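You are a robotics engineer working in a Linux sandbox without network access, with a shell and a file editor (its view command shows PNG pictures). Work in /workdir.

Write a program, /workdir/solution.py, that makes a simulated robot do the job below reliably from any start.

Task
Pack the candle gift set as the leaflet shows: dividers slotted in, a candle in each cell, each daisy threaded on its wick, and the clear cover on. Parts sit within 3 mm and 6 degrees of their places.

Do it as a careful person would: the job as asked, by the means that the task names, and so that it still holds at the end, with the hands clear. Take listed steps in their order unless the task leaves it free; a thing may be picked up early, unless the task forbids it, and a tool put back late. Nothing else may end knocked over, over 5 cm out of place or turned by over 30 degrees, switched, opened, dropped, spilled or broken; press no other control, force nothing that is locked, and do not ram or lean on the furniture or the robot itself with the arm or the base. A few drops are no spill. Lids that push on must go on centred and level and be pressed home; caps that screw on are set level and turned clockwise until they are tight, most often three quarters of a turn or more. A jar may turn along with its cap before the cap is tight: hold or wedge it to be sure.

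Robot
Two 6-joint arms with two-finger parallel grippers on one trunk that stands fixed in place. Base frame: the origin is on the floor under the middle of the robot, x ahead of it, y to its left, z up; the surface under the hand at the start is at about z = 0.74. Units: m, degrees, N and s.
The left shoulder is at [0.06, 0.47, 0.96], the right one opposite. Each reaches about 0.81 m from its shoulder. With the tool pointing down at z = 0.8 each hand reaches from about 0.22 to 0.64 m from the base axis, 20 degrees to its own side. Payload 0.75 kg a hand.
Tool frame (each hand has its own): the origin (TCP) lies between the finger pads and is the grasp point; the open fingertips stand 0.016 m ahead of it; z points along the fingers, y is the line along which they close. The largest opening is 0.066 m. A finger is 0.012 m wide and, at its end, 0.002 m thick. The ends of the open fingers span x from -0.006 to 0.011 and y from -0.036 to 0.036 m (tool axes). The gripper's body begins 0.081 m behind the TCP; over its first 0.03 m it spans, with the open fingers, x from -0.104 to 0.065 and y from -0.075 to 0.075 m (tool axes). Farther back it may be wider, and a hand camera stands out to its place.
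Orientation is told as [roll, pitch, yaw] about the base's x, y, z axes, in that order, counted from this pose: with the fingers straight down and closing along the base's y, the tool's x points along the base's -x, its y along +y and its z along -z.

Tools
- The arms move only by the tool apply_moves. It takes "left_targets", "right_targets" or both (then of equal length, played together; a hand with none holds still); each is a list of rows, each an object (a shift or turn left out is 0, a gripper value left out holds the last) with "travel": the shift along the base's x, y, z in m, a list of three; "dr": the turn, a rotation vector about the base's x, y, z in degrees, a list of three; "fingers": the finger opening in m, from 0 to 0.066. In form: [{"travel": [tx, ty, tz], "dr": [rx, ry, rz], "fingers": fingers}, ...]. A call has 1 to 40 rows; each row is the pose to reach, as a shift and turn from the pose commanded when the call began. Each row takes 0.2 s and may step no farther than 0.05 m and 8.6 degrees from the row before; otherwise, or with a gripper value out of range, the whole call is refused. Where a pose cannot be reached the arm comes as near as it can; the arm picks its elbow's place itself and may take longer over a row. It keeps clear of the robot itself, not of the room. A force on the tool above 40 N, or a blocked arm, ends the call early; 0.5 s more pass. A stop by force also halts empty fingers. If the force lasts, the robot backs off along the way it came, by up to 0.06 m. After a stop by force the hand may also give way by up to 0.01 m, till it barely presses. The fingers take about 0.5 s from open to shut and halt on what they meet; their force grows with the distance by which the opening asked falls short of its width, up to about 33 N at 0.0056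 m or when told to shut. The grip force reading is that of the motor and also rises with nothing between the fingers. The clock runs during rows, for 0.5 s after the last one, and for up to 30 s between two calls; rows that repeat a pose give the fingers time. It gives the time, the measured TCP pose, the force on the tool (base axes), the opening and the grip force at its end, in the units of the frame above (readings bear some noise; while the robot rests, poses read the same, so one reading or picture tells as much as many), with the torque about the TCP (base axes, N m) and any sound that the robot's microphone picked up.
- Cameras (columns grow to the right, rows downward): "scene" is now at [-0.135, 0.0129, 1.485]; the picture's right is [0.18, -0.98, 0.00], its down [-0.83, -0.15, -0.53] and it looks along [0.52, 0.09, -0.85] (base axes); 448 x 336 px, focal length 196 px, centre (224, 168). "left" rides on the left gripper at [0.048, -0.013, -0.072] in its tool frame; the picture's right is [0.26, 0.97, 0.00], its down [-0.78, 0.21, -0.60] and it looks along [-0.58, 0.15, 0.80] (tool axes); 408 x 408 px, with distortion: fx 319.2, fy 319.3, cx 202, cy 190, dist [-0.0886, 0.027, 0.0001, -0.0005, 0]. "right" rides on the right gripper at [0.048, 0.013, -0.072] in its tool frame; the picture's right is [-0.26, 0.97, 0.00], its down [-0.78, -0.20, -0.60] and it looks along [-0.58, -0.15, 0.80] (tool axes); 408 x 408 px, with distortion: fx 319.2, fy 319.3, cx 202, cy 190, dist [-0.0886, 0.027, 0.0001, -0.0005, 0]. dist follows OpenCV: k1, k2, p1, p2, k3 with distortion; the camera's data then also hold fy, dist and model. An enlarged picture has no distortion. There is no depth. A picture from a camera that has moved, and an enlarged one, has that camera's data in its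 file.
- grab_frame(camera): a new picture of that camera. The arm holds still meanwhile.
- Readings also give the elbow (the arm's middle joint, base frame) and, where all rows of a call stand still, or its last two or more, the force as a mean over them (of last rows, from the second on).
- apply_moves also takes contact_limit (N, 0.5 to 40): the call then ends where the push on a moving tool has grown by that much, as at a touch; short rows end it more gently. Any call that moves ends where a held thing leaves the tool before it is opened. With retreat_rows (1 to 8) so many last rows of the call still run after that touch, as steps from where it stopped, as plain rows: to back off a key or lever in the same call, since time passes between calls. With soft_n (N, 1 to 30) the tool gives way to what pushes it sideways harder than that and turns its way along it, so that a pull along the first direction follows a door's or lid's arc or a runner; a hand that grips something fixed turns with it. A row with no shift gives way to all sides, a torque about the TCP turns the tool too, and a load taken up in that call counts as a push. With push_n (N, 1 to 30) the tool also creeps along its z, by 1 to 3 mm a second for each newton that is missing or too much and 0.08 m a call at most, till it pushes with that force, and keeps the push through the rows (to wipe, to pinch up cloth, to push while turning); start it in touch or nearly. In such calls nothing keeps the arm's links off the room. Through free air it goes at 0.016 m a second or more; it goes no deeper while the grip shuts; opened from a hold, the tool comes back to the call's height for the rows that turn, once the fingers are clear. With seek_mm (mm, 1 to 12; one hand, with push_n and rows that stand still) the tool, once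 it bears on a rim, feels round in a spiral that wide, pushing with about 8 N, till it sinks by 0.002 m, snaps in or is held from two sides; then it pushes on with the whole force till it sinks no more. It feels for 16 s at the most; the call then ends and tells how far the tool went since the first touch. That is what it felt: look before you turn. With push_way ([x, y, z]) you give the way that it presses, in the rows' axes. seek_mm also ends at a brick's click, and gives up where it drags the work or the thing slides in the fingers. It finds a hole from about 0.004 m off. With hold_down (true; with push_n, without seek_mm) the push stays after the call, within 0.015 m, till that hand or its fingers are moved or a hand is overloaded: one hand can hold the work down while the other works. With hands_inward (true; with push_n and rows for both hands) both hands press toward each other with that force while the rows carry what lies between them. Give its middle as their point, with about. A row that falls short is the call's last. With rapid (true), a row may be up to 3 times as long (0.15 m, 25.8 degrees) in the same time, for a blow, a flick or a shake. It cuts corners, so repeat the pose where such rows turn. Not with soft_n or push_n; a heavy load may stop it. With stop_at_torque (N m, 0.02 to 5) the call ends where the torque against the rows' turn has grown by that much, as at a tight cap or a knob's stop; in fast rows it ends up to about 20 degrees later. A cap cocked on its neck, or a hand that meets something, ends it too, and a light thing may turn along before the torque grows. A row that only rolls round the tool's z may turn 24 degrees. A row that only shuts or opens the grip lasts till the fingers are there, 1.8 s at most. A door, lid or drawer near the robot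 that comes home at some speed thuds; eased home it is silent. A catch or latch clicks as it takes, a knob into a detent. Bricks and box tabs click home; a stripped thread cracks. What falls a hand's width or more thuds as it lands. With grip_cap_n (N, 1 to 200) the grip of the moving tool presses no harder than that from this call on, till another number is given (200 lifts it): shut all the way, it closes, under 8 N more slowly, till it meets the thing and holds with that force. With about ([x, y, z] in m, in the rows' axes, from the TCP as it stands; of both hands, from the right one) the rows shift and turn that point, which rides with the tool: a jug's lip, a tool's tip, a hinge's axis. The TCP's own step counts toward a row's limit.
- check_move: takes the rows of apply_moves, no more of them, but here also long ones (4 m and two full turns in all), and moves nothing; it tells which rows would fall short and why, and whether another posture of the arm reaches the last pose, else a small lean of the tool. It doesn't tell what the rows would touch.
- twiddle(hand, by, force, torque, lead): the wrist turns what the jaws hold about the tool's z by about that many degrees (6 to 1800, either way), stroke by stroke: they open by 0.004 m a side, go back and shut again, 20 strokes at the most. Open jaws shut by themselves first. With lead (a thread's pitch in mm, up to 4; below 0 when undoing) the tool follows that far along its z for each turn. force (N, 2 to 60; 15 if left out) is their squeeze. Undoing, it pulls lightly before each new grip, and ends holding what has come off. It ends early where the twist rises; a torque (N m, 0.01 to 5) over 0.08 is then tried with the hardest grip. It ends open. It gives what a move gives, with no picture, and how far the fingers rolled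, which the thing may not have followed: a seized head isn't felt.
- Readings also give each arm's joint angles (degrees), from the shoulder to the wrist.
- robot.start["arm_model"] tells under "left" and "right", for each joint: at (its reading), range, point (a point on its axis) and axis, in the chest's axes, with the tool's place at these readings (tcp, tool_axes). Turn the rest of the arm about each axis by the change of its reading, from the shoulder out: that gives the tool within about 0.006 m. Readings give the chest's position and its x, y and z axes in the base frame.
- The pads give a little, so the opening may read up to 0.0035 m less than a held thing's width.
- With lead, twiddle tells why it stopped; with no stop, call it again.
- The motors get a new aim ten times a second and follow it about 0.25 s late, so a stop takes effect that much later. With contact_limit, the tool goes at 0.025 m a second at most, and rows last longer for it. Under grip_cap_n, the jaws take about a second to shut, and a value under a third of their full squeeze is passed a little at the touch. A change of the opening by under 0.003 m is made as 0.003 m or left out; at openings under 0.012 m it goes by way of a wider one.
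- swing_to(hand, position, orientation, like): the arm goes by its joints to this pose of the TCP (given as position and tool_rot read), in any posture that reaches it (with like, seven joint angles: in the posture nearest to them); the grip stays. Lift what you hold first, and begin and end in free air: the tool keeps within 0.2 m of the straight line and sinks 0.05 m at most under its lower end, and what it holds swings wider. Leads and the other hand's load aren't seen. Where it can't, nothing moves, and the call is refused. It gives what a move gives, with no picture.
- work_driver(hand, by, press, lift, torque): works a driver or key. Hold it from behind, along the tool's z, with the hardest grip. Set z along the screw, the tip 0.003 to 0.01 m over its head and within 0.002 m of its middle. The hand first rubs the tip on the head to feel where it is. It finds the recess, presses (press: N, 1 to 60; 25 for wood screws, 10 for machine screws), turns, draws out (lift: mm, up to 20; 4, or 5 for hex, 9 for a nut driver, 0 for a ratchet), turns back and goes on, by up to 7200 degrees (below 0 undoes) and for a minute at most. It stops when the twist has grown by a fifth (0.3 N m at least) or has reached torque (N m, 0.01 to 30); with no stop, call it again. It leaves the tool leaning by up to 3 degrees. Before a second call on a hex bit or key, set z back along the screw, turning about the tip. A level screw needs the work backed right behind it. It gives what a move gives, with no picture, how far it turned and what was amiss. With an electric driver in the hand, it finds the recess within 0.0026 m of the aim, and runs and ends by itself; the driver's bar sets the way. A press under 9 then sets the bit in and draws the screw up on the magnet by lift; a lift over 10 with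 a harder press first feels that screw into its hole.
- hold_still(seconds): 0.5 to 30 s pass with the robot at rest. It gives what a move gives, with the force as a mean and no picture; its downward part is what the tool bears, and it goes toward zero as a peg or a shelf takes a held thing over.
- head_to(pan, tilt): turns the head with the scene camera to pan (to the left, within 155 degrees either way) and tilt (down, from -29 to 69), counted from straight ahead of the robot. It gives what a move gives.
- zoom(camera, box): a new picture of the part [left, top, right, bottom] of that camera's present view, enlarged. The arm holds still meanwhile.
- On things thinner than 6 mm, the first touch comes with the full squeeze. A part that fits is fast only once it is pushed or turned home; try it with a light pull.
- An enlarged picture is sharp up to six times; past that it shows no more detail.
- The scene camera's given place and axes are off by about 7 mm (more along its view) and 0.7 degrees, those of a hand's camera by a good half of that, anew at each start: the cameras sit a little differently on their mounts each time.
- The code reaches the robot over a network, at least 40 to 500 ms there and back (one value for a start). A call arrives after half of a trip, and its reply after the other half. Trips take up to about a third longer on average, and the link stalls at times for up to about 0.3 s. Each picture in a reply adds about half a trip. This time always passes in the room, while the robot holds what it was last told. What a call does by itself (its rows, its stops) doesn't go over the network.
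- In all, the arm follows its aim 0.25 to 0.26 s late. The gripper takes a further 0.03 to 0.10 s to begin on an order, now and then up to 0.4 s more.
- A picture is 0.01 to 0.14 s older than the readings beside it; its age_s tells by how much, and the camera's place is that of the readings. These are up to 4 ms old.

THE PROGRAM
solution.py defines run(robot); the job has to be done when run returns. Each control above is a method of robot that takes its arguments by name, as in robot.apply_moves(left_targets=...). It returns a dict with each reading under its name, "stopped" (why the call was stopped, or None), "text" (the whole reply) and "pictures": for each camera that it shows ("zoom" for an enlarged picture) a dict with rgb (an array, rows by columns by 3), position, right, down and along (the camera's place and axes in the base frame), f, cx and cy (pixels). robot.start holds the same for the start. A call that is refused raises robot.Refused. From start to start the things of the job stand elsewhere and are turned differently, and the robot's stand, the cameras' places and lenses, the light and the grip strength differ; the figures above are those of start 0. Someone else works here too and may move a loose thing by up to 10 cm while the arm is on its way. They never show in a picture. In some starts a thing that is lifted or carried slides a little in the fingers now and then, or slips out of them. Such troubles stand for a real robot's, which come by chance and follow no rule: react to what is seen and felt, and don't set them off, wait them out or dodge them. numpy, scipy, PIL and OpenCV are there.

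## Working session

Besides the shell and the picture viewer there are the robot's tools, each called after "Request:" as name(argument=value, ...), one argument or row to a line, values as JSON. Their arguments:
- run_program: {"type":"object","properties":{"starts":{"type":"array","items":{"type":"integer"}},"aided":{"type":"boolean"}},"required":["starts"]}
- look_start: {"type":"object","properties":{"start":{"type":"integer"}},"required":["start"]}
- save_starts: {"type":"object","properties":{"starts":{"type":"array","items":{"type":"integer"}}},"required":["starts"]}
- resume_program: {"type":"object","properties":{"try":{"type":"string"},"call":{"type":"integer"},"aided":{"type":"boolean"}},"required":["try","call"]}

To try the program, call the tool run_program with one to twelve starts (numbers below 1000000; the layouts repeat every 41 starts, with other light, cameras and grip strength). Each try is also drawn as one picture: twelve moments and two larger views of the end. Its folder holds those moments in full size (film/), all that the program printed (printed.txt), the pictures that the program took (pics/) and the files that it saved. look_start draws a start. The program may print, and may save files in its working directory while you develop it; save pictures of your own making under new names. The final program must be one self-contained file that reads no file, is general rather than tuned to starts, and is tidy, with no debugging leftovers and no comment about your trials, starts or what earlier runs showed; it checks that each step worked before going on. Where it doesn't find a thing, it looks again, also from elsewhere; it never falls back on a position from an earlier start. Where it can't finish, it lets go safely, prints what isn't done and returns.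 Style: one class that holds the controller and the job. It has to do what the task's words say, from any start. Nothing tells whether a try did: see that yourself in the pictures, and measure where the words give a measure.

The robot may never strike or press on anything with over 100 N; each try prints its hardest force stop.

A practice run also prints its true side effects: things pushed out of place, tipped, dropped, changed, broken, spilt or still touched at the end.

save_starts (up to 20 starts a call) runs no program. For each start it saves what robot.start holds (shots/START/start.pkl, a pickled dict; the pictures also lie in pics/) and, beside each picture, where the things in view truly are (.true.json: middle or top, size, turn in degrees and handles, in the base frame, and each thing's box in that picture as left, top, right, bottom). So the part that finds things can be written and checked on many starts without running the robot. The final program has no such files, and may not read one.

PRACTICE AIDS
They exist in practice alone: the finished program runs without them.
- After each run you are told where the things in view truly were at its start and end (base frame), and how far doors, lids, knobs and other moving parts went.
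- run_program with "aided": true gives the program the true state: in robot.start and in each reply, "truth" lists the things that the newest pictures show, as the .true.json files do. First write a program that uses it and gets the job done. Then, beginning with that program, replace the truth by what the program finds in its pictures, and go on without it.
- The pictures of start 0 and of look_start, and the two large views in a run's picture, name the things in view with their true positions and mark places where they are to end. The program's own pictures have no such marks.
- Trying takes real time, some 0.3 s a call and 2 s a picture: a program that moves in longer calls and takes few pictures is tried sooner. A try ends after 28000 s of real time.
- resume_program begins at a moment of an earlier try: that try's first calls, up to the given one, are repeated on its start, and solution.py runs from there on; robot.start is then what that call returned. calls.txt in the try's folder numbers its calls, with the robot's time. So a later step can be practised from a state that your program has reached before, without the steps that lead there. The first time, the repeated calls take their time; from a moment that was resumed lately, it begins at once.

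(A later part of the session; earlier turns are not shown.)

Request:
run_program(
  starts=[101,82,93,94,95,98,100,84,88,99,85,142],
  aided=true,
)

```text
start 101: the program ran to its end; ended at 1021 s after 590 calls; force stops 0; side effects: none; picture: runs/044_start101/film.png
truly, at the start (base frame, m): long divider middle [0.406, 0.08, 0.766], turned -90.0 degrees; short divider middle [0.365, 0.235, 0.766], turned -90.0 degrees; short divider middle [0.365, 0.08, 0.766], turned -90.0 degrees; short divider middle [0.365, -0.075, 0.766], turned -90.0 degrees; ivory tulip candle middle [0.611, -0.313, 0.783], turned -14.0 degrees; orange wax daisy middle [0.397, 0.295, 0.753], turned 64.0 degrees; ivory tulip candle middle [0.651, -0.205, 0.773], turned -97.0 degrees; teal wax daisy middle [0.523, 0.305, 0.753], turned -101.0 degrees; ivory tulip candle middle [0.537, -0.285, 0.783], turned 133.0 degrees; pink wax daisy middle [0.333, -0.216, 0.753], turned 168.0 degrees; lilac tulip candle middle [0.306, -0.121, 0.783], turned 180.0 degrees; lilac tulip candle middle [0.538, -0.177, 0.783], turned 87.0 degrees; ivory tulip candle middle [0.406, -0.286, 0.783], turned 6.0 degrees; pink wax daisy middle [0.322, 0.254, 0.753], turned 142.0 degrees; ivory tulip candle middle [0.473, -0.107, 0.783], turned -136.0 degrees; teal wax daisy middle [0.301, 0.007, 0.753], turned -67.0 degrees
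truly, at the end (base frame, m): long divider middle [0.513, 0.08, 0.771], turned 90.0 degrees; short divider middle [0.513, 0.08, 0.771], turned 0.0 degrees; short divider middle [0.513, 0.018, 0.771], turned 0.0 degrees; short divider middle [0.513, 0.142, 0.771], turned 0.0 degrees; ivory tulip candle middle [0.481, 0.112, 0.788], turned 45.0 degrees; ivory tulip candle middle [0.543, 0.173, 0.788], turned 106.0 degrees; teal wax daisy middle [0.546, 0.11, 0.807], turned 139.0 degrees; ivory tulip candle middle [0.482, 0.049, 0.788], turned 151.0 degrees; pink wax daisy middle [0.481, 0.112, 0.807], turned -163.0 degrees; lilac tulip candle middle [0.482, 0.173, 0.788], turned 179.0 degrees; lilac tulip candle middle [0.544, -0.013, 0.788], turned 105.0 degrees; ivory tulip candle middle [0.545, 0.111, 0.788], turned 60.0 degrees; pink wax daisy middle [0.543, 0.048, 0.807], turned 103.0 degrees; ivory tulip candle middle [0.482, -0.013, 0.788], turned -135.0 degrees; teal wax daisy middle [0.481, 0.049, 0.807], turned -52.0 degrees; ivory tulip candle middle [0.544, 0.048, 0.788], turned -180.0 degrees
The gift set is packed.
t1019 cpu 180 tries [0, 0, 0, 0, 0, 0, 0, 0, 0, 0, 2, 1, 0, 0, 0, 0, 0, 0, 0]

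start 82: the program ran to its end; ended at 915 s after 605 calls; force stops 0; side effects: none; picture: runs/044_start82/film.png
truly, at the start (base frame, m): long divider middle [0.406, 0.08, 0.766], turned -90.0 degrees; short divider middle [0.365, 0.235, 0.766], turned -90.0 degrees; short divider middle [0.365, 0.08, 0.766], turned -90.0 degrees; short divider middle [0.365, -0.075, 0.766], turned -90.0 degrees; ivory tulip candle middle [0.314, -0.01, 0.783], turned 86.0 degrees; orange wax daisy middle [0.474, 0.261, 0.753], turned -145.0 degrees; ivory tulip candle middle [0.572, -0.118, 0.783], turned 153.0 degrees; teal wax daisy middle [0.329, 0.226, 0.753], turned -74.0 degrees; ivory tulip candle middle [0.577, -0.304, 0.783], turned -73.0 degrees; pink wax daisy middle [0.297, 0.124, 0.753], turned -70.0 degrees; lilac tulip candle middle [0.517, -0.196, 0.783], turned 176.0 degrees; lilac tulip candle middle [0.364, -0.242, 0.783], turned -2.0 degrees; ivory tulip candle middle [0.424, -0.302, 0.783], turned 12.0 degrees; pink wax daisy middle [0.522, 0.311, 0.753], turned -98.0 degrees; ivory tulip candle middle [0.485, -0.099, 0.783], turned 77.0 degrees; teal wax daisy middle [0.398, 0.279, 0.753], turned 143.0 degrees
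truly, at the end (base frame, m): long divider middle [0.513, 0.08, 0.771], turned 90.0 degrees; short divider middle [0.513, 0.08, 0.771], turned 0.0 degrees; short divider middle [0.513, 0.018, 0.771], turned 0.0 degrees; short divider middle [0.513, 0.142, 0.771], turned 0.0 degrees; ivory tulip candle middle [0.483, 0.111, 0.788], turned 75.0 degrees; ivory tulip candle middle [0.483, 0.049, 0.788], turned -136.0 degrees; teal wax daisy middle [0.482, 0.05, 0.807], turned -76.0 degrees; ivory tulip candle middle [0.543, 0.049, 0.788], turned -32.0 degrees; pink wax daisy middle [0.543, 0.049, 0.807], turned -74.0 degrees; lilac tulip candle middle [0.543, -0.012, 0.788], turned -165.0 degrees; lilac tulip candle middle [0.482, 0.173, 0.788], turned 15.0 degrees; ivory tulip candle middle [0.544, 0.111, 0.788], turned 90.0 degrees; pink wax daisy middle [0.484, 0.111, 0.807], turned -126.0 degrees; ivory tulip candle middle [0.481, -0.014, 0.788], turned 75.0 degrees; teal wax daisy middle [0.543, 0.111, 0.807], turned 126.0 degrees; ivory tulip candle middle [0.545, 0.173, 0.788], turned -30.0 degrees
The gift set is packed.
t914 cpu 170 tries [0, 0, 0, 0, 0, 0, 1, 0, 2, 0, 0, 0, 0, 0, 0, 0, 0, 0, 0]

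start 93: the program ran to its end; ended at 932 s after 613 calls; force stops 0; side effects: none; picture: runs/044_start93/film.png
truly, at the start (base frame, m): long divider middle [0.406, 0.08, 0.766], turned -90.0 degrees; short divider middle [0.365, 0.235, 0.766], turned -90.0 degrees; short divider middle [0.365, 0.08, 0.766], turned -90.0 degrees; short divider middle [0.365, -0.075, 0.766], turned -90.0 degrees; ivory tulip candle middle [0.609, -0.207, 0.783], turned -59.0 degrees; orange wax daisy middle [0.301, 0.007, 0.753], turned -82.0 degrees; ivory tulip candle middle [0.306, -0.213, 0.783], turned -13.0 degrees; teal wax daisy middle [0.557, 0.244, 0.753], turned -120.0 degrees; ivory tulip candle middle [0.663, -0.313, 0.758], turned 105.0 degrees; pink wax daisy middle [0.318, 0.11, 0.753], turned -90.0 degrees; lilac tulip candle middle [0.5, -0.12, 0.783], turned -90.0 degrees; lilac tulip candle middle [0.406, -0.187, 0.783], turned -180.0 degrees; ivory tulip candle middle [0.515, -0.281, 0.783], turned 86.0 degrees; pink wax daisy middle [0.318, 0.05, 0.753], turned -90.0 degrees; ivory tulip candle middle [0.5, -0.19, 0.783], turned 148.0 degrees; teal wax daisy middle [0.312, -0.155, 0.753], turned 88.0 degrees
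truly, at the end (base frame, m): long divider middle [0.513, 0.08, 0.771], turned -90.0 degrees; short divider middle [0.513, 0.08, 0.771], turned 0.0 degrees; short divider middle [0.513, 0.018, 0.771], turned 0.0 degrees; short divider middle [0.513, 0.142, 0.771], turned 0.0 degrees; ivory tulip candle middle [0.482, 0.049, 0.788], turned 15.0 degrees; orange wax daisy middle [0.482, -0.013, 0.807], turned -97.0 degrees; ivory tulip candle middle [0.545, 0.048, 0.788], turned -30.0 degrees; teal wax daisy middle [0.482, 0.048, 0.807], turned -105.0 degrees; ivory tulip candle middle [0.544, 0.173, 0.788], turned -150.0 degrees; pink wax daisy middle [0.481, 0.112, 0.807], turned -46.0 degrees; lilac tulip candle middle [0.544, -0.013, 0.788], turned -105.0 degrees; lilac tulip candle middle [0.482, 0.174, 0.788], turned -150.0 degrees; ivory tulip candle middle [0.544, 0.11, 0.788], turned 134.0 degrees; pink wax daisy middle [0.545, 0.048, 0.807], turned -76.0 degrees; ivory tulip candle middle [0.482, -0.012, 0.788], turned 166.0 degrees; teal wax daisy middle [0.543, 0.111, 0.807], turned 133.0 degrees
The gift set is packed.
t931 cpu 186 tries [0, 0, 0, 0, 0, 0, 1, 0, 0, 1, 1, 0, 0, 0, 0, 0, 0, 0, 0]

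start 94: the program ran to its end; ended at 1063 s after 711 calls; force stops 0; side effects: none; picture: runs/044_start94/film.png
truly, at the start (base frame, m): long divider middle [0.406, 0.18, 0.766], turned -90.0 degrees; short divider middle [0.365, 0.335, 0.766], turned -90.0 degrees; short divider middle [0.365, 0.18, 0.766], turned -90.0 degrees; short divider middle [0.365, 0.025, 0.766], turned -90.0 degrees; ivory tulip candle middle [0.521, -0.163, 0.783], turned 91.0 degrees; ivory tulip candle middle [0.571, -0.077, 0.783], turned -59.0 degrees; teal wax daisy middle [0.299, 0.135, 0.753], turned -135.0 degrees; ivory tulip candle middle [0.585, -0.155, 0.783], turned 69.0 degrees; lilac tulip candle middle [0.5, -0.02, 0.783], turned -90.0 degrees; lilac tulip candle middle [0.5, -0.098, 0.783], turned -90.0 degrees; ivory tulip candle middle [0.391, -0.208, 0.783], turned 36.0 degrees; pink wax daisy middle [0.306, 0.399, 0.753], turned -47.0 degrees; ivory tulip candle middle [0.422, -0.02, 0.783], turned -90.0 degrees; teal wax daisy middle [0.319, -0.111, 0.753], turned -4.0 degrees; ivory tulip candle middle [0.415, -0.132, 0.783], turned -38.0 degrees; orange wax daisy middle [0.307, -0.033, 0.753], turned 168.0 degrees
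truly, at the end (base frame, m): long divider middle [0.515, 0.179, 0.771], turned -90.0 degrees; short divider middle [0.515, 0.241, 0.771], turned 0.0 degrees; short divider middle [0.515, 0.117, 0.771], turned 0.0 degrees; short divider middle [0.515, 0.179, 0.771], turned 0.0 degrees; ivory tulip candle middle [0.485, 0.21, 0.788], turned 165.0 degrees; ivory tulip candle middle [0.545, 0.148, 0.788], turned -13.0 degrees; teal wax daisy middle [0.484, 0.148, 0.807], turned -121.0 degrees; ivory tulip candle middle [0.546, 0.271, 0.788], turned 120.0 degrees; pink wax daisy middle [0.545, 0.148, 0.807], turned 104.0 degrees; lilac tulip candle middle [0.485, 0.272, 0.788], turned -100.0 degrees; lilac tulip candle middle [0.546, 0.086, 0.788], turned -45.0 degrees; ivory tulip candle middle [0.484, 0.148, 0.788], turned 76.0 degrees; pink wax daisy middle [0.484, 0.21, 0.807], turned -62.0 degrees; ivory tulip candle middle [0.484, 0.086, 0.788], turned -75.0 degrees; teal wax daisy middle [0.547, 0.209, 0.807], turned 25.0 degrees; ivory tulip candle middle [0.547, 0.209, 0.788], turned -46.0 degrees
The gift set is packed.
t1062 cpu 215 tries [1, 0, 0, 0, 2, 0, 0, 1, 0, 0, 0, 0, 0, 0, 0, 0, 0, 0, 0]

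start 95: the program ran to its end; ended at 953 s after 571 calls; force stops 0; side effects: none; picture: runs/044_start95/film.png
truly, at the start (base frame, m): long divider middle [0.406, 0.18, 0.766], turned -90.0 degrees; short divider middle [0.365, 0.335, 0.766], turned -90.0 degrees; short divider middle [0.365, 0.18, 0.766], turned -90.0 degrees; short divider middle [0.365, 0.025, 0.766], turned -90.0 degrees; ivory tulip candle middle [0.578, -0.02, 0.783], turned -90.0 degrees; ivory tulip candle middle [0.414, -0.265, 0.758], turned -171.0 degrees; teal wax daisy middle [0.596, 0.354, 0.753], turned 62.0 degrees; ivory tulip candle middle [0.548, -0.21, 0.783], turned 1.0 degrees; lilac tulip candle middle [0.46, 0.003, 0.783], turned -36.0 degrees; lilac tulip candle middle [0.543, -0.086, 0.783], turned 129.0 degrees; ivory tulip candle middle [0.461, -0.096, 0.783], turned 32.0 degrees; pink wax daisy middle [0.385, -0.069, 0.753], turned -11.0 degrees; ivory tulip candle middle [0.353, -0.15, 0.783], turned 10.0 degrees; teal wax daisy middle [0.318, 0.264, 0.753], turned -148.0 degrees; ivory tulip candle middle [0.31, -0.069, 0.783], turned 28.0 degrees; orange wax daisy middle [0.33, 0.029, 0.753], turned 0.0 degrees
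truly, at the end (base frame, m): long divider middle [0.513, 0.18, 0.771], turned -90.0 degrees; short divider middle [0.513, 0.18, 0.771], turned 0.0 degrees; short divider middle [0.513, 0.118, 0.771], turned 0.0 degrees; short divider middle [0.513, 0.242, 0.771], turned 0.0 degrees; ivory tulip candle middle [0.482, 0.086, 0.788], turned -90.0 degrees; ivory tulip candle middle [0.483, 0.211, 0.788], turned -32.0 degrees; teal wax daisy middle [0.543, 0.211, 0.807], turned 47.0 degrees; ivory tulip candle middle [0.483, 0.149, 0.788], turned -30.0 degrees; pink wax daisy middle [0.545, 0.15, 0.807], turned 10.0 degrees; lilac tulip candle middle [0.482, 0.273, 0.788], turned 24.0 degrees; lilac tulip candle middle [0.544, 0.087, 0.788], turned -136.0 degrees; ivory tulip candle middle [0.544, 0.15, 0.788], turned 43.0 degrees; pink wax daisy middle [0.483, 0.211, 0.807], turned 26.0 degrees; ivory tulip candle middle [0.544, 0.271, 0.788], turned 15.0 degrees; teal wax daisy middle [0.484, 0.148, 0.807], turned -133.0 degrees; ivory tulip candle middle [0.544, 0.211, 0.788], turned 60.0 degrees
The gift set is packed.
t951 cpu 190 tries [0, 0, 0, 0, 1, 0, 0, 1, 0, 1, 0, 0, 0, 0, 0, 0, 0, 0, 0]

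start 98: the program ran to its end; ended at 940 s after 570 calls; force stops 0; side effects: none; picture: runs/044_start98/film.png
truly, at the start (base frame, m): long divider middle [0.406, 0.08, 0.766], turned -90.0 degrees; short divider middle [0.365, 0.235, 0.766], turned -90.0 degrees; short divider middle [0.365, 0.08, 0.766], turned -90.0 degrees; short divider middle [0.365, -0.075, 0.766], turned -90.0 degrees; ivory tulip candle middle [0.578, -0.12, 0.783], turned -90.0 degrees; orange wax daisy middle [0.439, 0.277, 0.753], turned -97.0 degrees; ivory tulip candle middle [0.594, -0.185, 0.783], turned 60.0 degrees; teal wax daisy middle [0.319, -0.063, 0.753], turned -132.0 degrees; ivory tulip candle middle [0.578, -0.276, 0.783], turned -90.0 degrees; lilac tulip candle middle [0.472, -0.095, 0.783], turned 100.0 degrees; lilac tulip candle middle [0.5, -0.198, 0.783], turned -90.0 degrees; ivory tulip candle middle [0.5, -0.276, 0.783], turned -90.0 degrees; pink wax daisy middle [0.294, 0.07, 0.753], turned -70.0 degrees; ivory tulip candle middle [0.405, -0.133, 0.783], turned -101.0 degrees; teal wax daisy middle [0.316, -0.188, 0.753], turned 14.0 degrees; ivory tulip candle middle [0.406, -0.216, 0.783], turned 136.0 degrees
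truly, at the end (base frame, m): long divider middle [0.514, 0.08, 0.771], turned 90.0 degrees; short divider middle [0.514, 0.142, 0.771], turned 0.0 degrees; short divider middle [0.513, 0.018, 0.771], turned 0.0 degrees; short divider middle [0.514, 0.08, 0.771], turned 0.0 degrees; ivory tulip candle middle [0.483, 0.049, 0.788], turned -45.0 degrees; orange wax daisy middle [0.484, -0.013, 0.807], turned -172.0 degrees; ivory tulip candle middle [0.544, 0.111, 0.788], turned 105.0 degrees; teal wax daisy middle [0.484, 0.049, 0.807], turned -117.0 degrees; ivory tulip candle middle [0.545, 0.174, 0.788], turned -30.0 degrees; pink wax daisy middle [0.544, 0.051, 0.807], turned 91.0 degrees; lilac tulip candle middle [0.544, -0.014, 0.788], turned 108.0 degrees; lilac tulip candle middle [0.482, 0.173, 0.788], turned -30.0 degrees; ivory tulip candle middle [0.484, -0.013, 0.788], turned -76.0 degrees; pink wax daisy middle [0.482, 0.111, 0.807], turned -40.0 degrees; ivory tulip candle middle [0.544, 0.05, 0.788], turned -105.0 degrees; teal wax daisy middle [0.543, 0.111, 0.807], turned 58.0 degrees
The gift set is packed.
t939 cpu 153 tries [0, 0, 0, 0, 0, 1, 0, 0, 0, 0, 0, 0, 0, 0, 0, 0, 0, 0, 0]

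start 100: the program ran to its end; ended at 841 s after 584 calls; force stops 0; side effects: none; picture: runs/044_start100/film.png
truly, at the start (base frame, m): long divider middle [0.406, 0.18, 0.766], turned -90.0 degrees; short divider middle [0.365, 0.335, 0.766], turned -90.0 degrees; short divider middle [0.365, 0.18, 0.766], turned -90.0 degrees; short divider middle [0.365, 0.025, 0.766], turned -90.0 degrees; ivory tulip candle middle [0.578, -0.02, 0.783], turned -90.0 degrees; orange wax daisy middle [0.415, 0.38, 0.753], turned -115.0 degrees; ivory tulip candle middle [0.429, -0.214, 0.783], turned 29.0 degrees; ivory tulip candle middle [0.503, -0.088, 0.783], turned -16.0 degrees; pink wax daisy middle [0.478, 0.402, 0.753], turned -161.0 degrees; lilac tulip candle middle [0.584, -0.179, 0.783], turned 18.0 degrees; lilac tulip candle middle [0.578, -0.092, 0.783], turned 177.0 degrees; ivory tulip candle middle [0.5, -0.176, 0.783], turned -90.0 degrees; pink wax daisy middle [0.304, 0.086, 0.753], turned -60.0 degrees; ivory tulip candle middle [0.422, -0.02, 0.783], turned -90.0 degrees; teal wax daisy middle [0.355, -0.112, 0.753], turned 12.0 degrees; ivory tulip candle middle [0.422, -0.098, 0.783], turned -90.0 degrees
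truly, at the end (base frame, m): long divider middle [0.513, 0.18, 0.771], turned -90.0 degrees; short divider middle [0.513, 0.18, 0.771], turned 0.0 degrees; short divider middle [0.513, 0.118, 0.771], turned 0.0 degrees; short divider middle [0.513, 0.242, 0.771], turned 0.0 degrees; ivory tulip candle middle [0.543, 0.149, 0.788], turned -120.0 degrees; ivory tulip candle middle [0.544, 0.273, 0.788], turned 60.0 degrees; teal wax daisy middle [0.482, 0.148, 0.807], turned -135.0 degrees; ivory tulip candle middle [0.481, 0.149, 0.788], turned -15.0 degrees; pink wax daisy middle [0.483, 0.211, 0.807], turned -177.0 degrees; lilac tulip candle middle [0.544, 0.087, 0.788], turned 30.0 degrees; lilac tulip candle middle [0.482, 0.272, 0.788], turned -153.0 degrees; ivory tulip candle middle [0.483, 0.211, 0.788], turned -30.0 degrees; pink wax daisy middle [0.543, 0.149, 0.807], turned -31.0 degrees; ivory tulip candle middle [0.482, 0.087, 0.788], turned -75.0 degrees; teal wax daisy middle [0.543, 0.211, 0.807], turned 44.0 degrees; ivory tulip candle middle [0.544, 0.21, 0.788], turned -74.0 degrees
The gift set is packed.
t841 cpu 168 tries [0, 0, 0, 0, 1, 0, 0, 0, 0, 1, 1, 0, 0, 0, 0, 0, 0, 0, 0]

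start 84: the program ran to its end; ended at 722 s after 495 calls; force stops 0; side effects: none; picture: runs/044_start84/film.png
truly, at the start (base frame, m): long divider middle [0.356, 0.23, 0.766], turned -90.0 degrees; short divider middle [0.315, 0.385, 0.766], turned -90.0 degrees; short divider middle [0.315, 0.23, 0.766], turned -90.0 degrees; short divider middle [0.315, 0.075, 0.766], turned -90.0 degrees; ivory tulip candle middle [0.528, 0.03, 0.783], turned -90.0 degrees; orange wax daisy middle [0.397, 0.407, 0.753], turned 40.0 degrees; ivory tulip candle middle [0.55, -0.083, 0.783], turned 163.0 degrees; teal wax daisy middle [0.268, 0.32, 0.753], turned -90.0 degrees; ivory tulip candle middle [0.519, -0.156, 0.783], turned 81.0 degrees; pink wax daisy middle [0.268, 0.26, 0.753], turned -90.0 degrees; lilac tulip candle middle [0.45, 0.03, 0.783], turned -90.0 degrees; lilac tulip candle middle [0.45, -0.048, 0.783], turned -90.0 degrees; ivory tulip candle middle [0.376, 0.042, 0.783], turned -103.0 degrees; pink wax daisy middle [0.268, 0.2, 0.753], turned -90.0 degrees; ivory tulip candle middle [0.327, -0.058, 0.783], turned -170.0 degrees; teal wax daisy middle [0.268, 0.14, 0.753], turned -90.0 degrees
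truly, at the end (base frame, m): long divider middle [0.463, 0.23, 0.771], turned -90.0 degrees; short divider middle [0.463, 0.291, 0.771], turned 0.0 degrees; short divider middle [0.463, 0.168, 0.771], turned 0.0 degrees; short divider middle [0.463, 0.23, 0.771], turned 0.0 degrees; ivory tulip candle middle [0.494, 0.199, 0.788], turned -90.0 degrees; ivory tulip candle middle [0.493, 0.26, 0.788], turned -120.0 degrees; teal wax daisy middle [0.493, 0.26, 0.807], turned -88.0 degrees; ivory tulip candle middle [0.494, 0.322, 0.788], turned 135.0 degrees; pink wax daisy middle [0.433, 0.261, 0.807], turned -74.0 degrees; lilac tulip candle middle [0.493, 0.137, 0.788], turned -90.0 degrees; lilac tulip candle middle [0.432, 0.322, 0.788], turned -75.0 degrees; ivory tulip candle middle [0.431, 0.138, 0.788], turned -90.0 degrees; pink wax daisy middle [0.494, 0.199, 0.807], turned -89.0 degrees; ivory tulip candle middle [0.432, 0.2, 0.788], turned -149.0 degrees; teal wax daisy middle [0.432, 0.2, 0.807], turned -60.0 degrees; ivory tulip candle middle [0.433, 0.261, 0.788], turned 152.0 degrees
The gift set is packed.
t722 cpu 148 tries [0, 0, 0, 0, 0, 0, 0, 0, 0, 0, 1, 0, 0, 0, 0, 0, 0, 0, 0]

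start 88: the program ran to its end; ended at 818 s after 549 calls; force stops 0; side effects: none; picture: runs/044_start88/film.png
truly, at the start (base frame, m): long divider middle [0.406, 0.18, 0.766], turned -90.0 degrees; short divider middle [0.365, 0.335, 0.766], turned -90.0 degrees; short divider middle [0.365, 0.18, 0.766], turned -90.0 degrees; short divider middle [0.365, 0.025, 0.766], turned -90.0 degrees; ivory tulip candle middle [0.567, -0.036, 0.783], turned 87.0 degrees; orange wax daisy middle [0.288, 0.327, 0.751], turned 93.0 degrees; ivory tulip candle middle [0.503, -0.096, 0.783], turned -165.0 degrees; teal wax daisy middle [0.411, 0.389, 0.753], turned 176.0 degrees; ivory tulip candle middle [0.638, -0.249, 0.759], turned -148.0 degrees; pink wax daisy middle [0.331, -0.041, 0.753], turned -25.0 degrees; lilac tulip candle middle [0.404, -0.195, 0.783], turned -2.0 degrees; lilac tulip candle middle [0.406, -0.111, 0.783], turned -51.0 degrees; ivory tulip candle middle [0.605, -0.109, 0.783], turned 147.0 degrees; pink wax daisy middle [0.305, 0.192, 0.753], turned -54.0 degrees; ivory tulip candle middle [0.41, -0.033, 0.783], turned -68.0 degrees; teal wax daisy middle [0.337, -0.124, 0.753], turned 131.0 degrees
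truly, at the end (base frame, m): long divider middle [0.513, 0.18, 0.771], turned -90.0 degrees; short divider middle [0.513, 0.242, 0.771], turned 0.0 degrees; short divider middle [0.513, 0.118, 0.771], turned 0.0 degrees; short divider middle [0.513, 0.18, 0.771], turned 0.0 degrees; ivory tulip candle middle [0.544, 0.148, 0.788], turned 75.0 degrees; ivory tulip candle middle [0.482, 0.211, 0.788], turned -165.0 degrees; teal wax daisy middle [0.481, 0.149, 0.807], turned 72.0 degrees; ivory tulip candle middle [0.545, 0.21, 0.788], turned 17.0 degrees; pink wax daisy middle [0.481, 0.211, 0.807], turned -11.0 degrees; lilac tulip candle middle [0.544, 0.087, 0.788], turned 30.0 degrees; lilac tulip candle middle [0.483, 0.272, 0.788], turned -31.0 degrees; ivory tulip candle middle [0.544, 0.273, 0.788], turned -76.0 degrees; pink wax daisy middle [0.544, 0.148, 0.807], turned -54.0 degrees; ivory tulip candle middle [0.481, 0.148, 0.788], turned -60.0 degrees; teal wax daisy middle [0.545, 0.211, 0.807], turned 163.0 degrees; ivory tulip candle middle [0.482, 0.087, 0.788], turned 178.0 degrees
The gift set is packed.
t818 cpu 168 tries [0, 0, 0, 0, 1, 0, 0, 0, 1, 0, 0, 0, 0, 0, 0, 0, 0, 0, 0]

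start 99: the program ran to its end; ended at 1088 s after 642 calls; force stops 0; side effects: none; picture: runs/044_start99/film.png
truly, at the start (base frame, m): long divider middle [0.406, 0.08, 0.766], turned -90.0 degrees; short divider middle [0.365, 0.235, 0.766], turned -90.0 degrees; short divider middle [0.365, 0.08, 0.766], turned -90.0 degrees; short divider middle [0.365, -0.075, 0.766], turned -90.0 degrees; ivory tulip candle middle [0.578, -0.12, 0.783], turned -90.0 degrees; orange wax daisy middle [0.299, 0.088, 0.753], turned -163.0 degrees; ivory tulip candle middle [0.61, -0.218, 0.783], turned 38.0 degrees; ivory tulip candle middle [0.649, -0.243, 0.758], turned -43.0 degrees; pink wax daisy middle [0.404, 0.249, 0.753], turned -1.0 degrees; lilac tulip candle middle [0.389, -0.199, 0.783], turned 22.0 degrees; lilac tulip candle middle [0.472, -0.154, 0.783], turned 28.0 degrees; ivory tulip candle middle [0.514, -0.367, 0.758], turned -138.0 degrees; ivory tulip candle middle [0.309, -0.196, 0.783], turned -4.0 degrees; teal wax daisy middle [0.287, 0.04, 0.751], turned 4.0 degrees; ivory tulip candle middle [0.407, -0.282, 0.783], turned 100.0 degrees; orange wax daisy middle [0.409, -0.086, 0.753], turned 59.0 degrees
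truly, at the end (base frame, m): long divider middle [0.513, 0.08, 0.771], turned 90.0 degrees; short divider middle [0.513, 0.08, 0.771], turned 0.0 degrees; short divider middle [0.513, 0.018, 0.771], turned 0.0 degrees; short divider middle [0.513, 0.142, 0.771], turned 0.0 degrees; ivory tulip candle middle [0.482, -0.014, 0.788], turned -75.0 degrees; ivory tulip candle middle [0.544, 0.05, 0.788], turned 60.0 degrees; teal wax daisy middle [0.483, 0.05, 0.807], turned 82.0 degrees; ivory tulip candle middle [0.544, 0.173, 0.788], turned 105.0 degrees; pink wax daisy middle [0.484, 0.112, 0.807], turned -15.0 degrees; lilac tulip candle middle [0.482, 0.172, 0.788], turned 60.0 degrees; lilac tulip candle middle [0.544, -0.014, 0.788], turned 45.0 degrees; ivory tulip candle middle [0.483, 0.05, 0.788], turned 96.0 degrees; pink wax daisy middle [0.544, 0.05, 0.807], turned -54.0 degrees; ivory tulip candle middle [0.544, 0.11, 0.788], turned -14.0 degrees; teal wax daisy middle [0.543, 0.11, 0.807], turned 141.0 degrees; ivory tulip candle middle [0.483, 0.111, 0.788], turned -30.0 degrees
The gift set is packed.
t1087 cpu 271 tries [0, 0, 0, 0, 0, 0, 0, 3, 0, 0, 0, 0, 0, 0, 0, 0, 0, 0, 0]

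start 85: the program ran to its end; ended at 952 s after 594 calls; force stops 0; side effects: none; picture: runs/044_start85/film.png
truly, at the start (base frame, m): long divider middle [0.406, 0.13, 0.766], turned -90.0 degrees; short divider middle [0.365, 0.285, 0.766], turned -90.0 degrees; short divider middle [0.365, 0.13, 0.766], turned -90.0 degrees; short divider middle [0.365, -0.025, 0.766], turned -90.0 degrees; ivory tulip candle middle [0.53, -0.268, 0.783], turned 131.0 degrees; ivory tulip candle middle [0.32, -0.153, 0.783], turned 167.0 degrees; teal wax daisy middle [0.307, 0.098, 0.753], turned 118.0 degrees; ivory tulip candle middle [0.609, -0.317, 0.758], turned 4.0 degrees; pink wax daisy middle [0.423, 0.332, 0.753], turned 127.0 degrees; lilac tulip candle middle [0.486, -0.089, 0.783], turned -4.0 degrees; lilac tulip candle middle [0.555, -0.148, 0.783], turned 38.0 degrees; ivory tulip candle middle [0.428, -0.324, 0.759], turned 10.0 degrees; ivory tulip candle middle [0.578, -0.07, 0.783], turned 145.0 degrees; teal wax daisy middle [0.33, 0.15, 0.753], turned 70.0 degrees; ivory tulip candle middle [0.411, -0.115, 0.783], turned -19.0 degrees; orange wax daisy middle [0.418, -0.05, 0.753], turned 56.0 degrees
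truly, at the end (base frame, m): long divider middle [0.513, 0.13, 0.771], turned -90.0 degrees; short divider middle [0.513, 0.13, 0.771], turned 0.0 degrees; short divider middle [0.513, 0.068, 0.771], turned 0.0 degrees; short divider middle [0.513, 0.192, 0.771], turned 0.0 degrees; ivory tulip candle middle [0.543, 0.223, 0.788], turned -165.0 degrees; ivory tulip candle middle [0.481, 0.161, 0.788], turned -166.0 degrees; teal wax daisy middle [0.544, 0.162, 0.807], turned 147.0 degrees; ivory tulip candle middle [0.543, 0.162, 0.788], turned -151.0 degrees; pink wax daisy middle [0.544, 0.099, 0.807], turned 93.0 degrees; lilac tulip candle middle [0.543, 0.037, 0.788], turned 15.0 degrees; lilac tulip candle middle [0.481, 0.223, 0.788], turned 75.0 degrees; ivory tulip candle middle [0.481, 0.037, 0.788], turned -167.0 degrees; pink wax daisy middle [0.48, 0.161, 0.807], turned -150.0 degrees; ivory tulip candle middle [0.543, 0.099, 0.788], turned 146.0 degrees; teal wax daisy middle [0.482, 0.1, 0.807], turned 54.0 degrees; ivory tulip candle middle [0.481, 0.1, 0.788], turned 0.0 degrees
The gift set is packed.
t950 cpu 176 tries [0, 0, 0, 0, 0, 2, 0, 0, 1, 0, 0, 0, 0, 0, 0, 0, 0, 0, 0]

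start 142: the program ran to its end; ended at 904 s after 544 calls; force stops 0; side effects: none; picture: runs/044_start142/film.png
truly, at the start (base frame, m): long divider middle [0.406, 0.08, 0.766], turned -90.0 degrees; short divider middle [0.365, 0.235, 0.766], turned -90.0 degrees; short divider middle [0.365, 0.08, 0.766], turned -90.0 degrees; short divider middle [0.365, -0.075, 0.766], turned -90.0 degrees; ivory tulip candle middle [0.611, -0.313, 0.783], turned -14.0 degrees; orange wax daisy middle [0.397, 0.295, 0.753], turned 64.0 degrees; ivory tulip candle middle [0.651, -0.205, 0.773], turned -97.0 degrees; ivory tulip candle middle [0.537, -0.285, 0.783], turned 133.0 degrees; pink wax daisy middle [0.333, -0.216, 0.753], turned 168.0 degrees; lilac tulip candle middle [0.306, -0.121, 0.783], turned 180.0 degrees; lilac tulip candle middle [0.538, -0.177, 0.783], turned 87.0 degrees; ivory tulip candle middle [0.406, -0.286, 0.783], turned 6.0 degrees; pink wax daisy middle [0.322, 0.254, 0.753], turned 142.0 degrees; ivory tulip candle middle [0.473, -0.107, 0.783], turned -136.0 degrees; teal wax daisy middle [0.301, 0.007, 0.753], turned -67.0 degrees; ivory tulip candle middle [0.434, -0.224, 0.783], turned -16.0 degrees
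truly, at the end (base frame, m): long divider middle [0.513, 0.081, 0.771], turned 90.0 degrees; short divider middle [0.513, 0.08, 0.771], turned 0.0 degrees; short divider middle [0.513, 0.019, 0.771], turned 0.0 degrees; short divider middle [0.513, 0.142, 0.771], turned 0.0 degrees; ivory tulip candle middle [0.482, 0.111, 0.788], turned 44.0 degrees; ivory tulip candle middle [0.543, 0.174, 0.788], turned 90.0 degrees; teal wax daisy middle [0.544, 0.111, 0.807], turned 138.0 degrees; ivory tulip candle middle [0.482, 0.05, 0.788], turned -165.0 degrees; pink wax daisy middle [0.483, 0.11, 0.807], turned -162.0 degrees; lilac tulip candle middle [0.481, 0.174, 0.788], turned -150.0 degrees; lilac tulip candle middle [0.544, -0.014, 0.788], turned 105.0 degrees; ivory tulip candle middle [0.544, 0.111, 0.788], turned 59.0 degrees; pink wax daisy middle [0.543, 0.05, 0.807], turned 99.0 degrees; ivory tulip candle middle [0.482, -0.013, 0.788], turned -135.0 degrees; teal wax daisy middle [0.481, 0.05, 0.807], turned -54.0 degrees; ivory tulip candle middle [0.543, 0.05, 0.788], turned -180.0 degrees
The gift set is packed.
t903 cpu 164 tries [0, 0, 0, 0, 0, 0, 0, 0, 0, 0, 0, 0, 0, 0, 0, 0, 0, 0, 0]
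```

```bash
cd /workdir && python3 score.py 044 2>&1 | tail -60
```

```text
044_start100 ['END t841'] STOP 0 LOST 0 FAILED ['candle', 'candle', 'candle']
     candle 1.0 0.0 1.0 0.0 1.0 1.0 0.0 1.0 | daisy 1.0 1.0 1.0 1.0 1.0 | div z[0, 0, 0, 0]
044_start101 ['END t1019'] STOP 0 LOST 0 FAILED ['candle', 'candle', 'candle']
     candle 1.4 1.0 0.0 0.0 0.0 1.0 0.0 1.0 | daisy 1.0 2.2 1.4 1.4 1.0 | div z[0, 0, 0, 0]
044_start142 ['END t903'] STOP 0 LOST 0 FAILED []
     candle 0.5 1.1 0.5 1.1 1.5 0.5 0.5 1.1 | daisy 1.5 0.5 1.8 1.1 1.1 | div z[0, 0, 0, 0]
044_start82 ['END t914'] STOP 0 LOST 0 FAILED ['candle', 'candle', 'candle']
     candle 1.0 1.0 1.0 1.4 0.0 0.0 1.4 | daisy 0.0 1.0 1.0 2.0 1.0 | div z[0, 0, 0, 0]
044_start84 ['END t722'] STOP 0 LOST 0 FAILED ['candle']
     candle 0.3 1.3 0.7 1.0 0.7 1.6 1.3 1.0 | daisy 0.7 1.3 1.0 0.3 1.3 | div z[0, 0, 0, 0]
044_start85 ['END t950'] STOP 0 LOST 0 FAILED ['candle', 'candle']
     candle 1.0 1.0 1.4 1.0 1.0 1.0 1.0 1.4 | daisy 2.2 1.0 0.0 2.0 1.0 | div z[0, 0, 0, 0]
044_start88 ['END t818'] STOP 0 LOST 0 FAILED ['candle', 'candle']
     candle 1.0 0.0 1.4 0.0 1.4 0.0 1.4 | daisy 1.0 1.0 1.0 1.0 1.0 | div z[0, 0, 0, 0]
044_start93 ['END t931'] STOP 0 LOST 0 FAILED ['candle', 'candle', 'candle']
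     candle 0.0 1.4 0.0 0.0 1.0 1.0 1.0 | daisy 0.0 1.0 1.4 1.4 1.0 | div z[0, 0, 0, 0]
044_start94 ['END t1062'] STOP 0 LOST 0 FAILED ['long', 'candle', 'candle', 'candle']
     candle 1.0 1.0 1.0 1.0 0.0 0.0 0.0 1.4 | daisy 0.0 0.0 1.0 0.0 1.4 | div z[0, 0, 0, 0]
044_start95 ['END t951'] STOP 0 LOST 0 FAILED ['candle', 'candle', 'candle']
     candle 1.0 1.0 1.0 0.0 0.0 1.0 2.0 0.0 | daisy 2.0 1.0 1.4 1.0 2.2 | div z[0, 0, 0, 0]
044_start98 ['END t939'] STOP 0 LOST 0 FAILED ['candle']
     candle 0.6 1.0 1.3 0.8 1.5 2.0 1.3 | daisy 2.0 1.5 2.3 1.0 2.0 | div z[0, 0, 0, 0]
044_start99 ['END t1087'] STOP 0 LOST 0 FAILED ['candle', 'candle', 'candle']
     candle 1.0 1.0 0.0 1.0 1.0 1.4 1.0 | daisy 0.0 1.4 2.2 1.0 1.4 | div z[0, 0, 0, 0]
```

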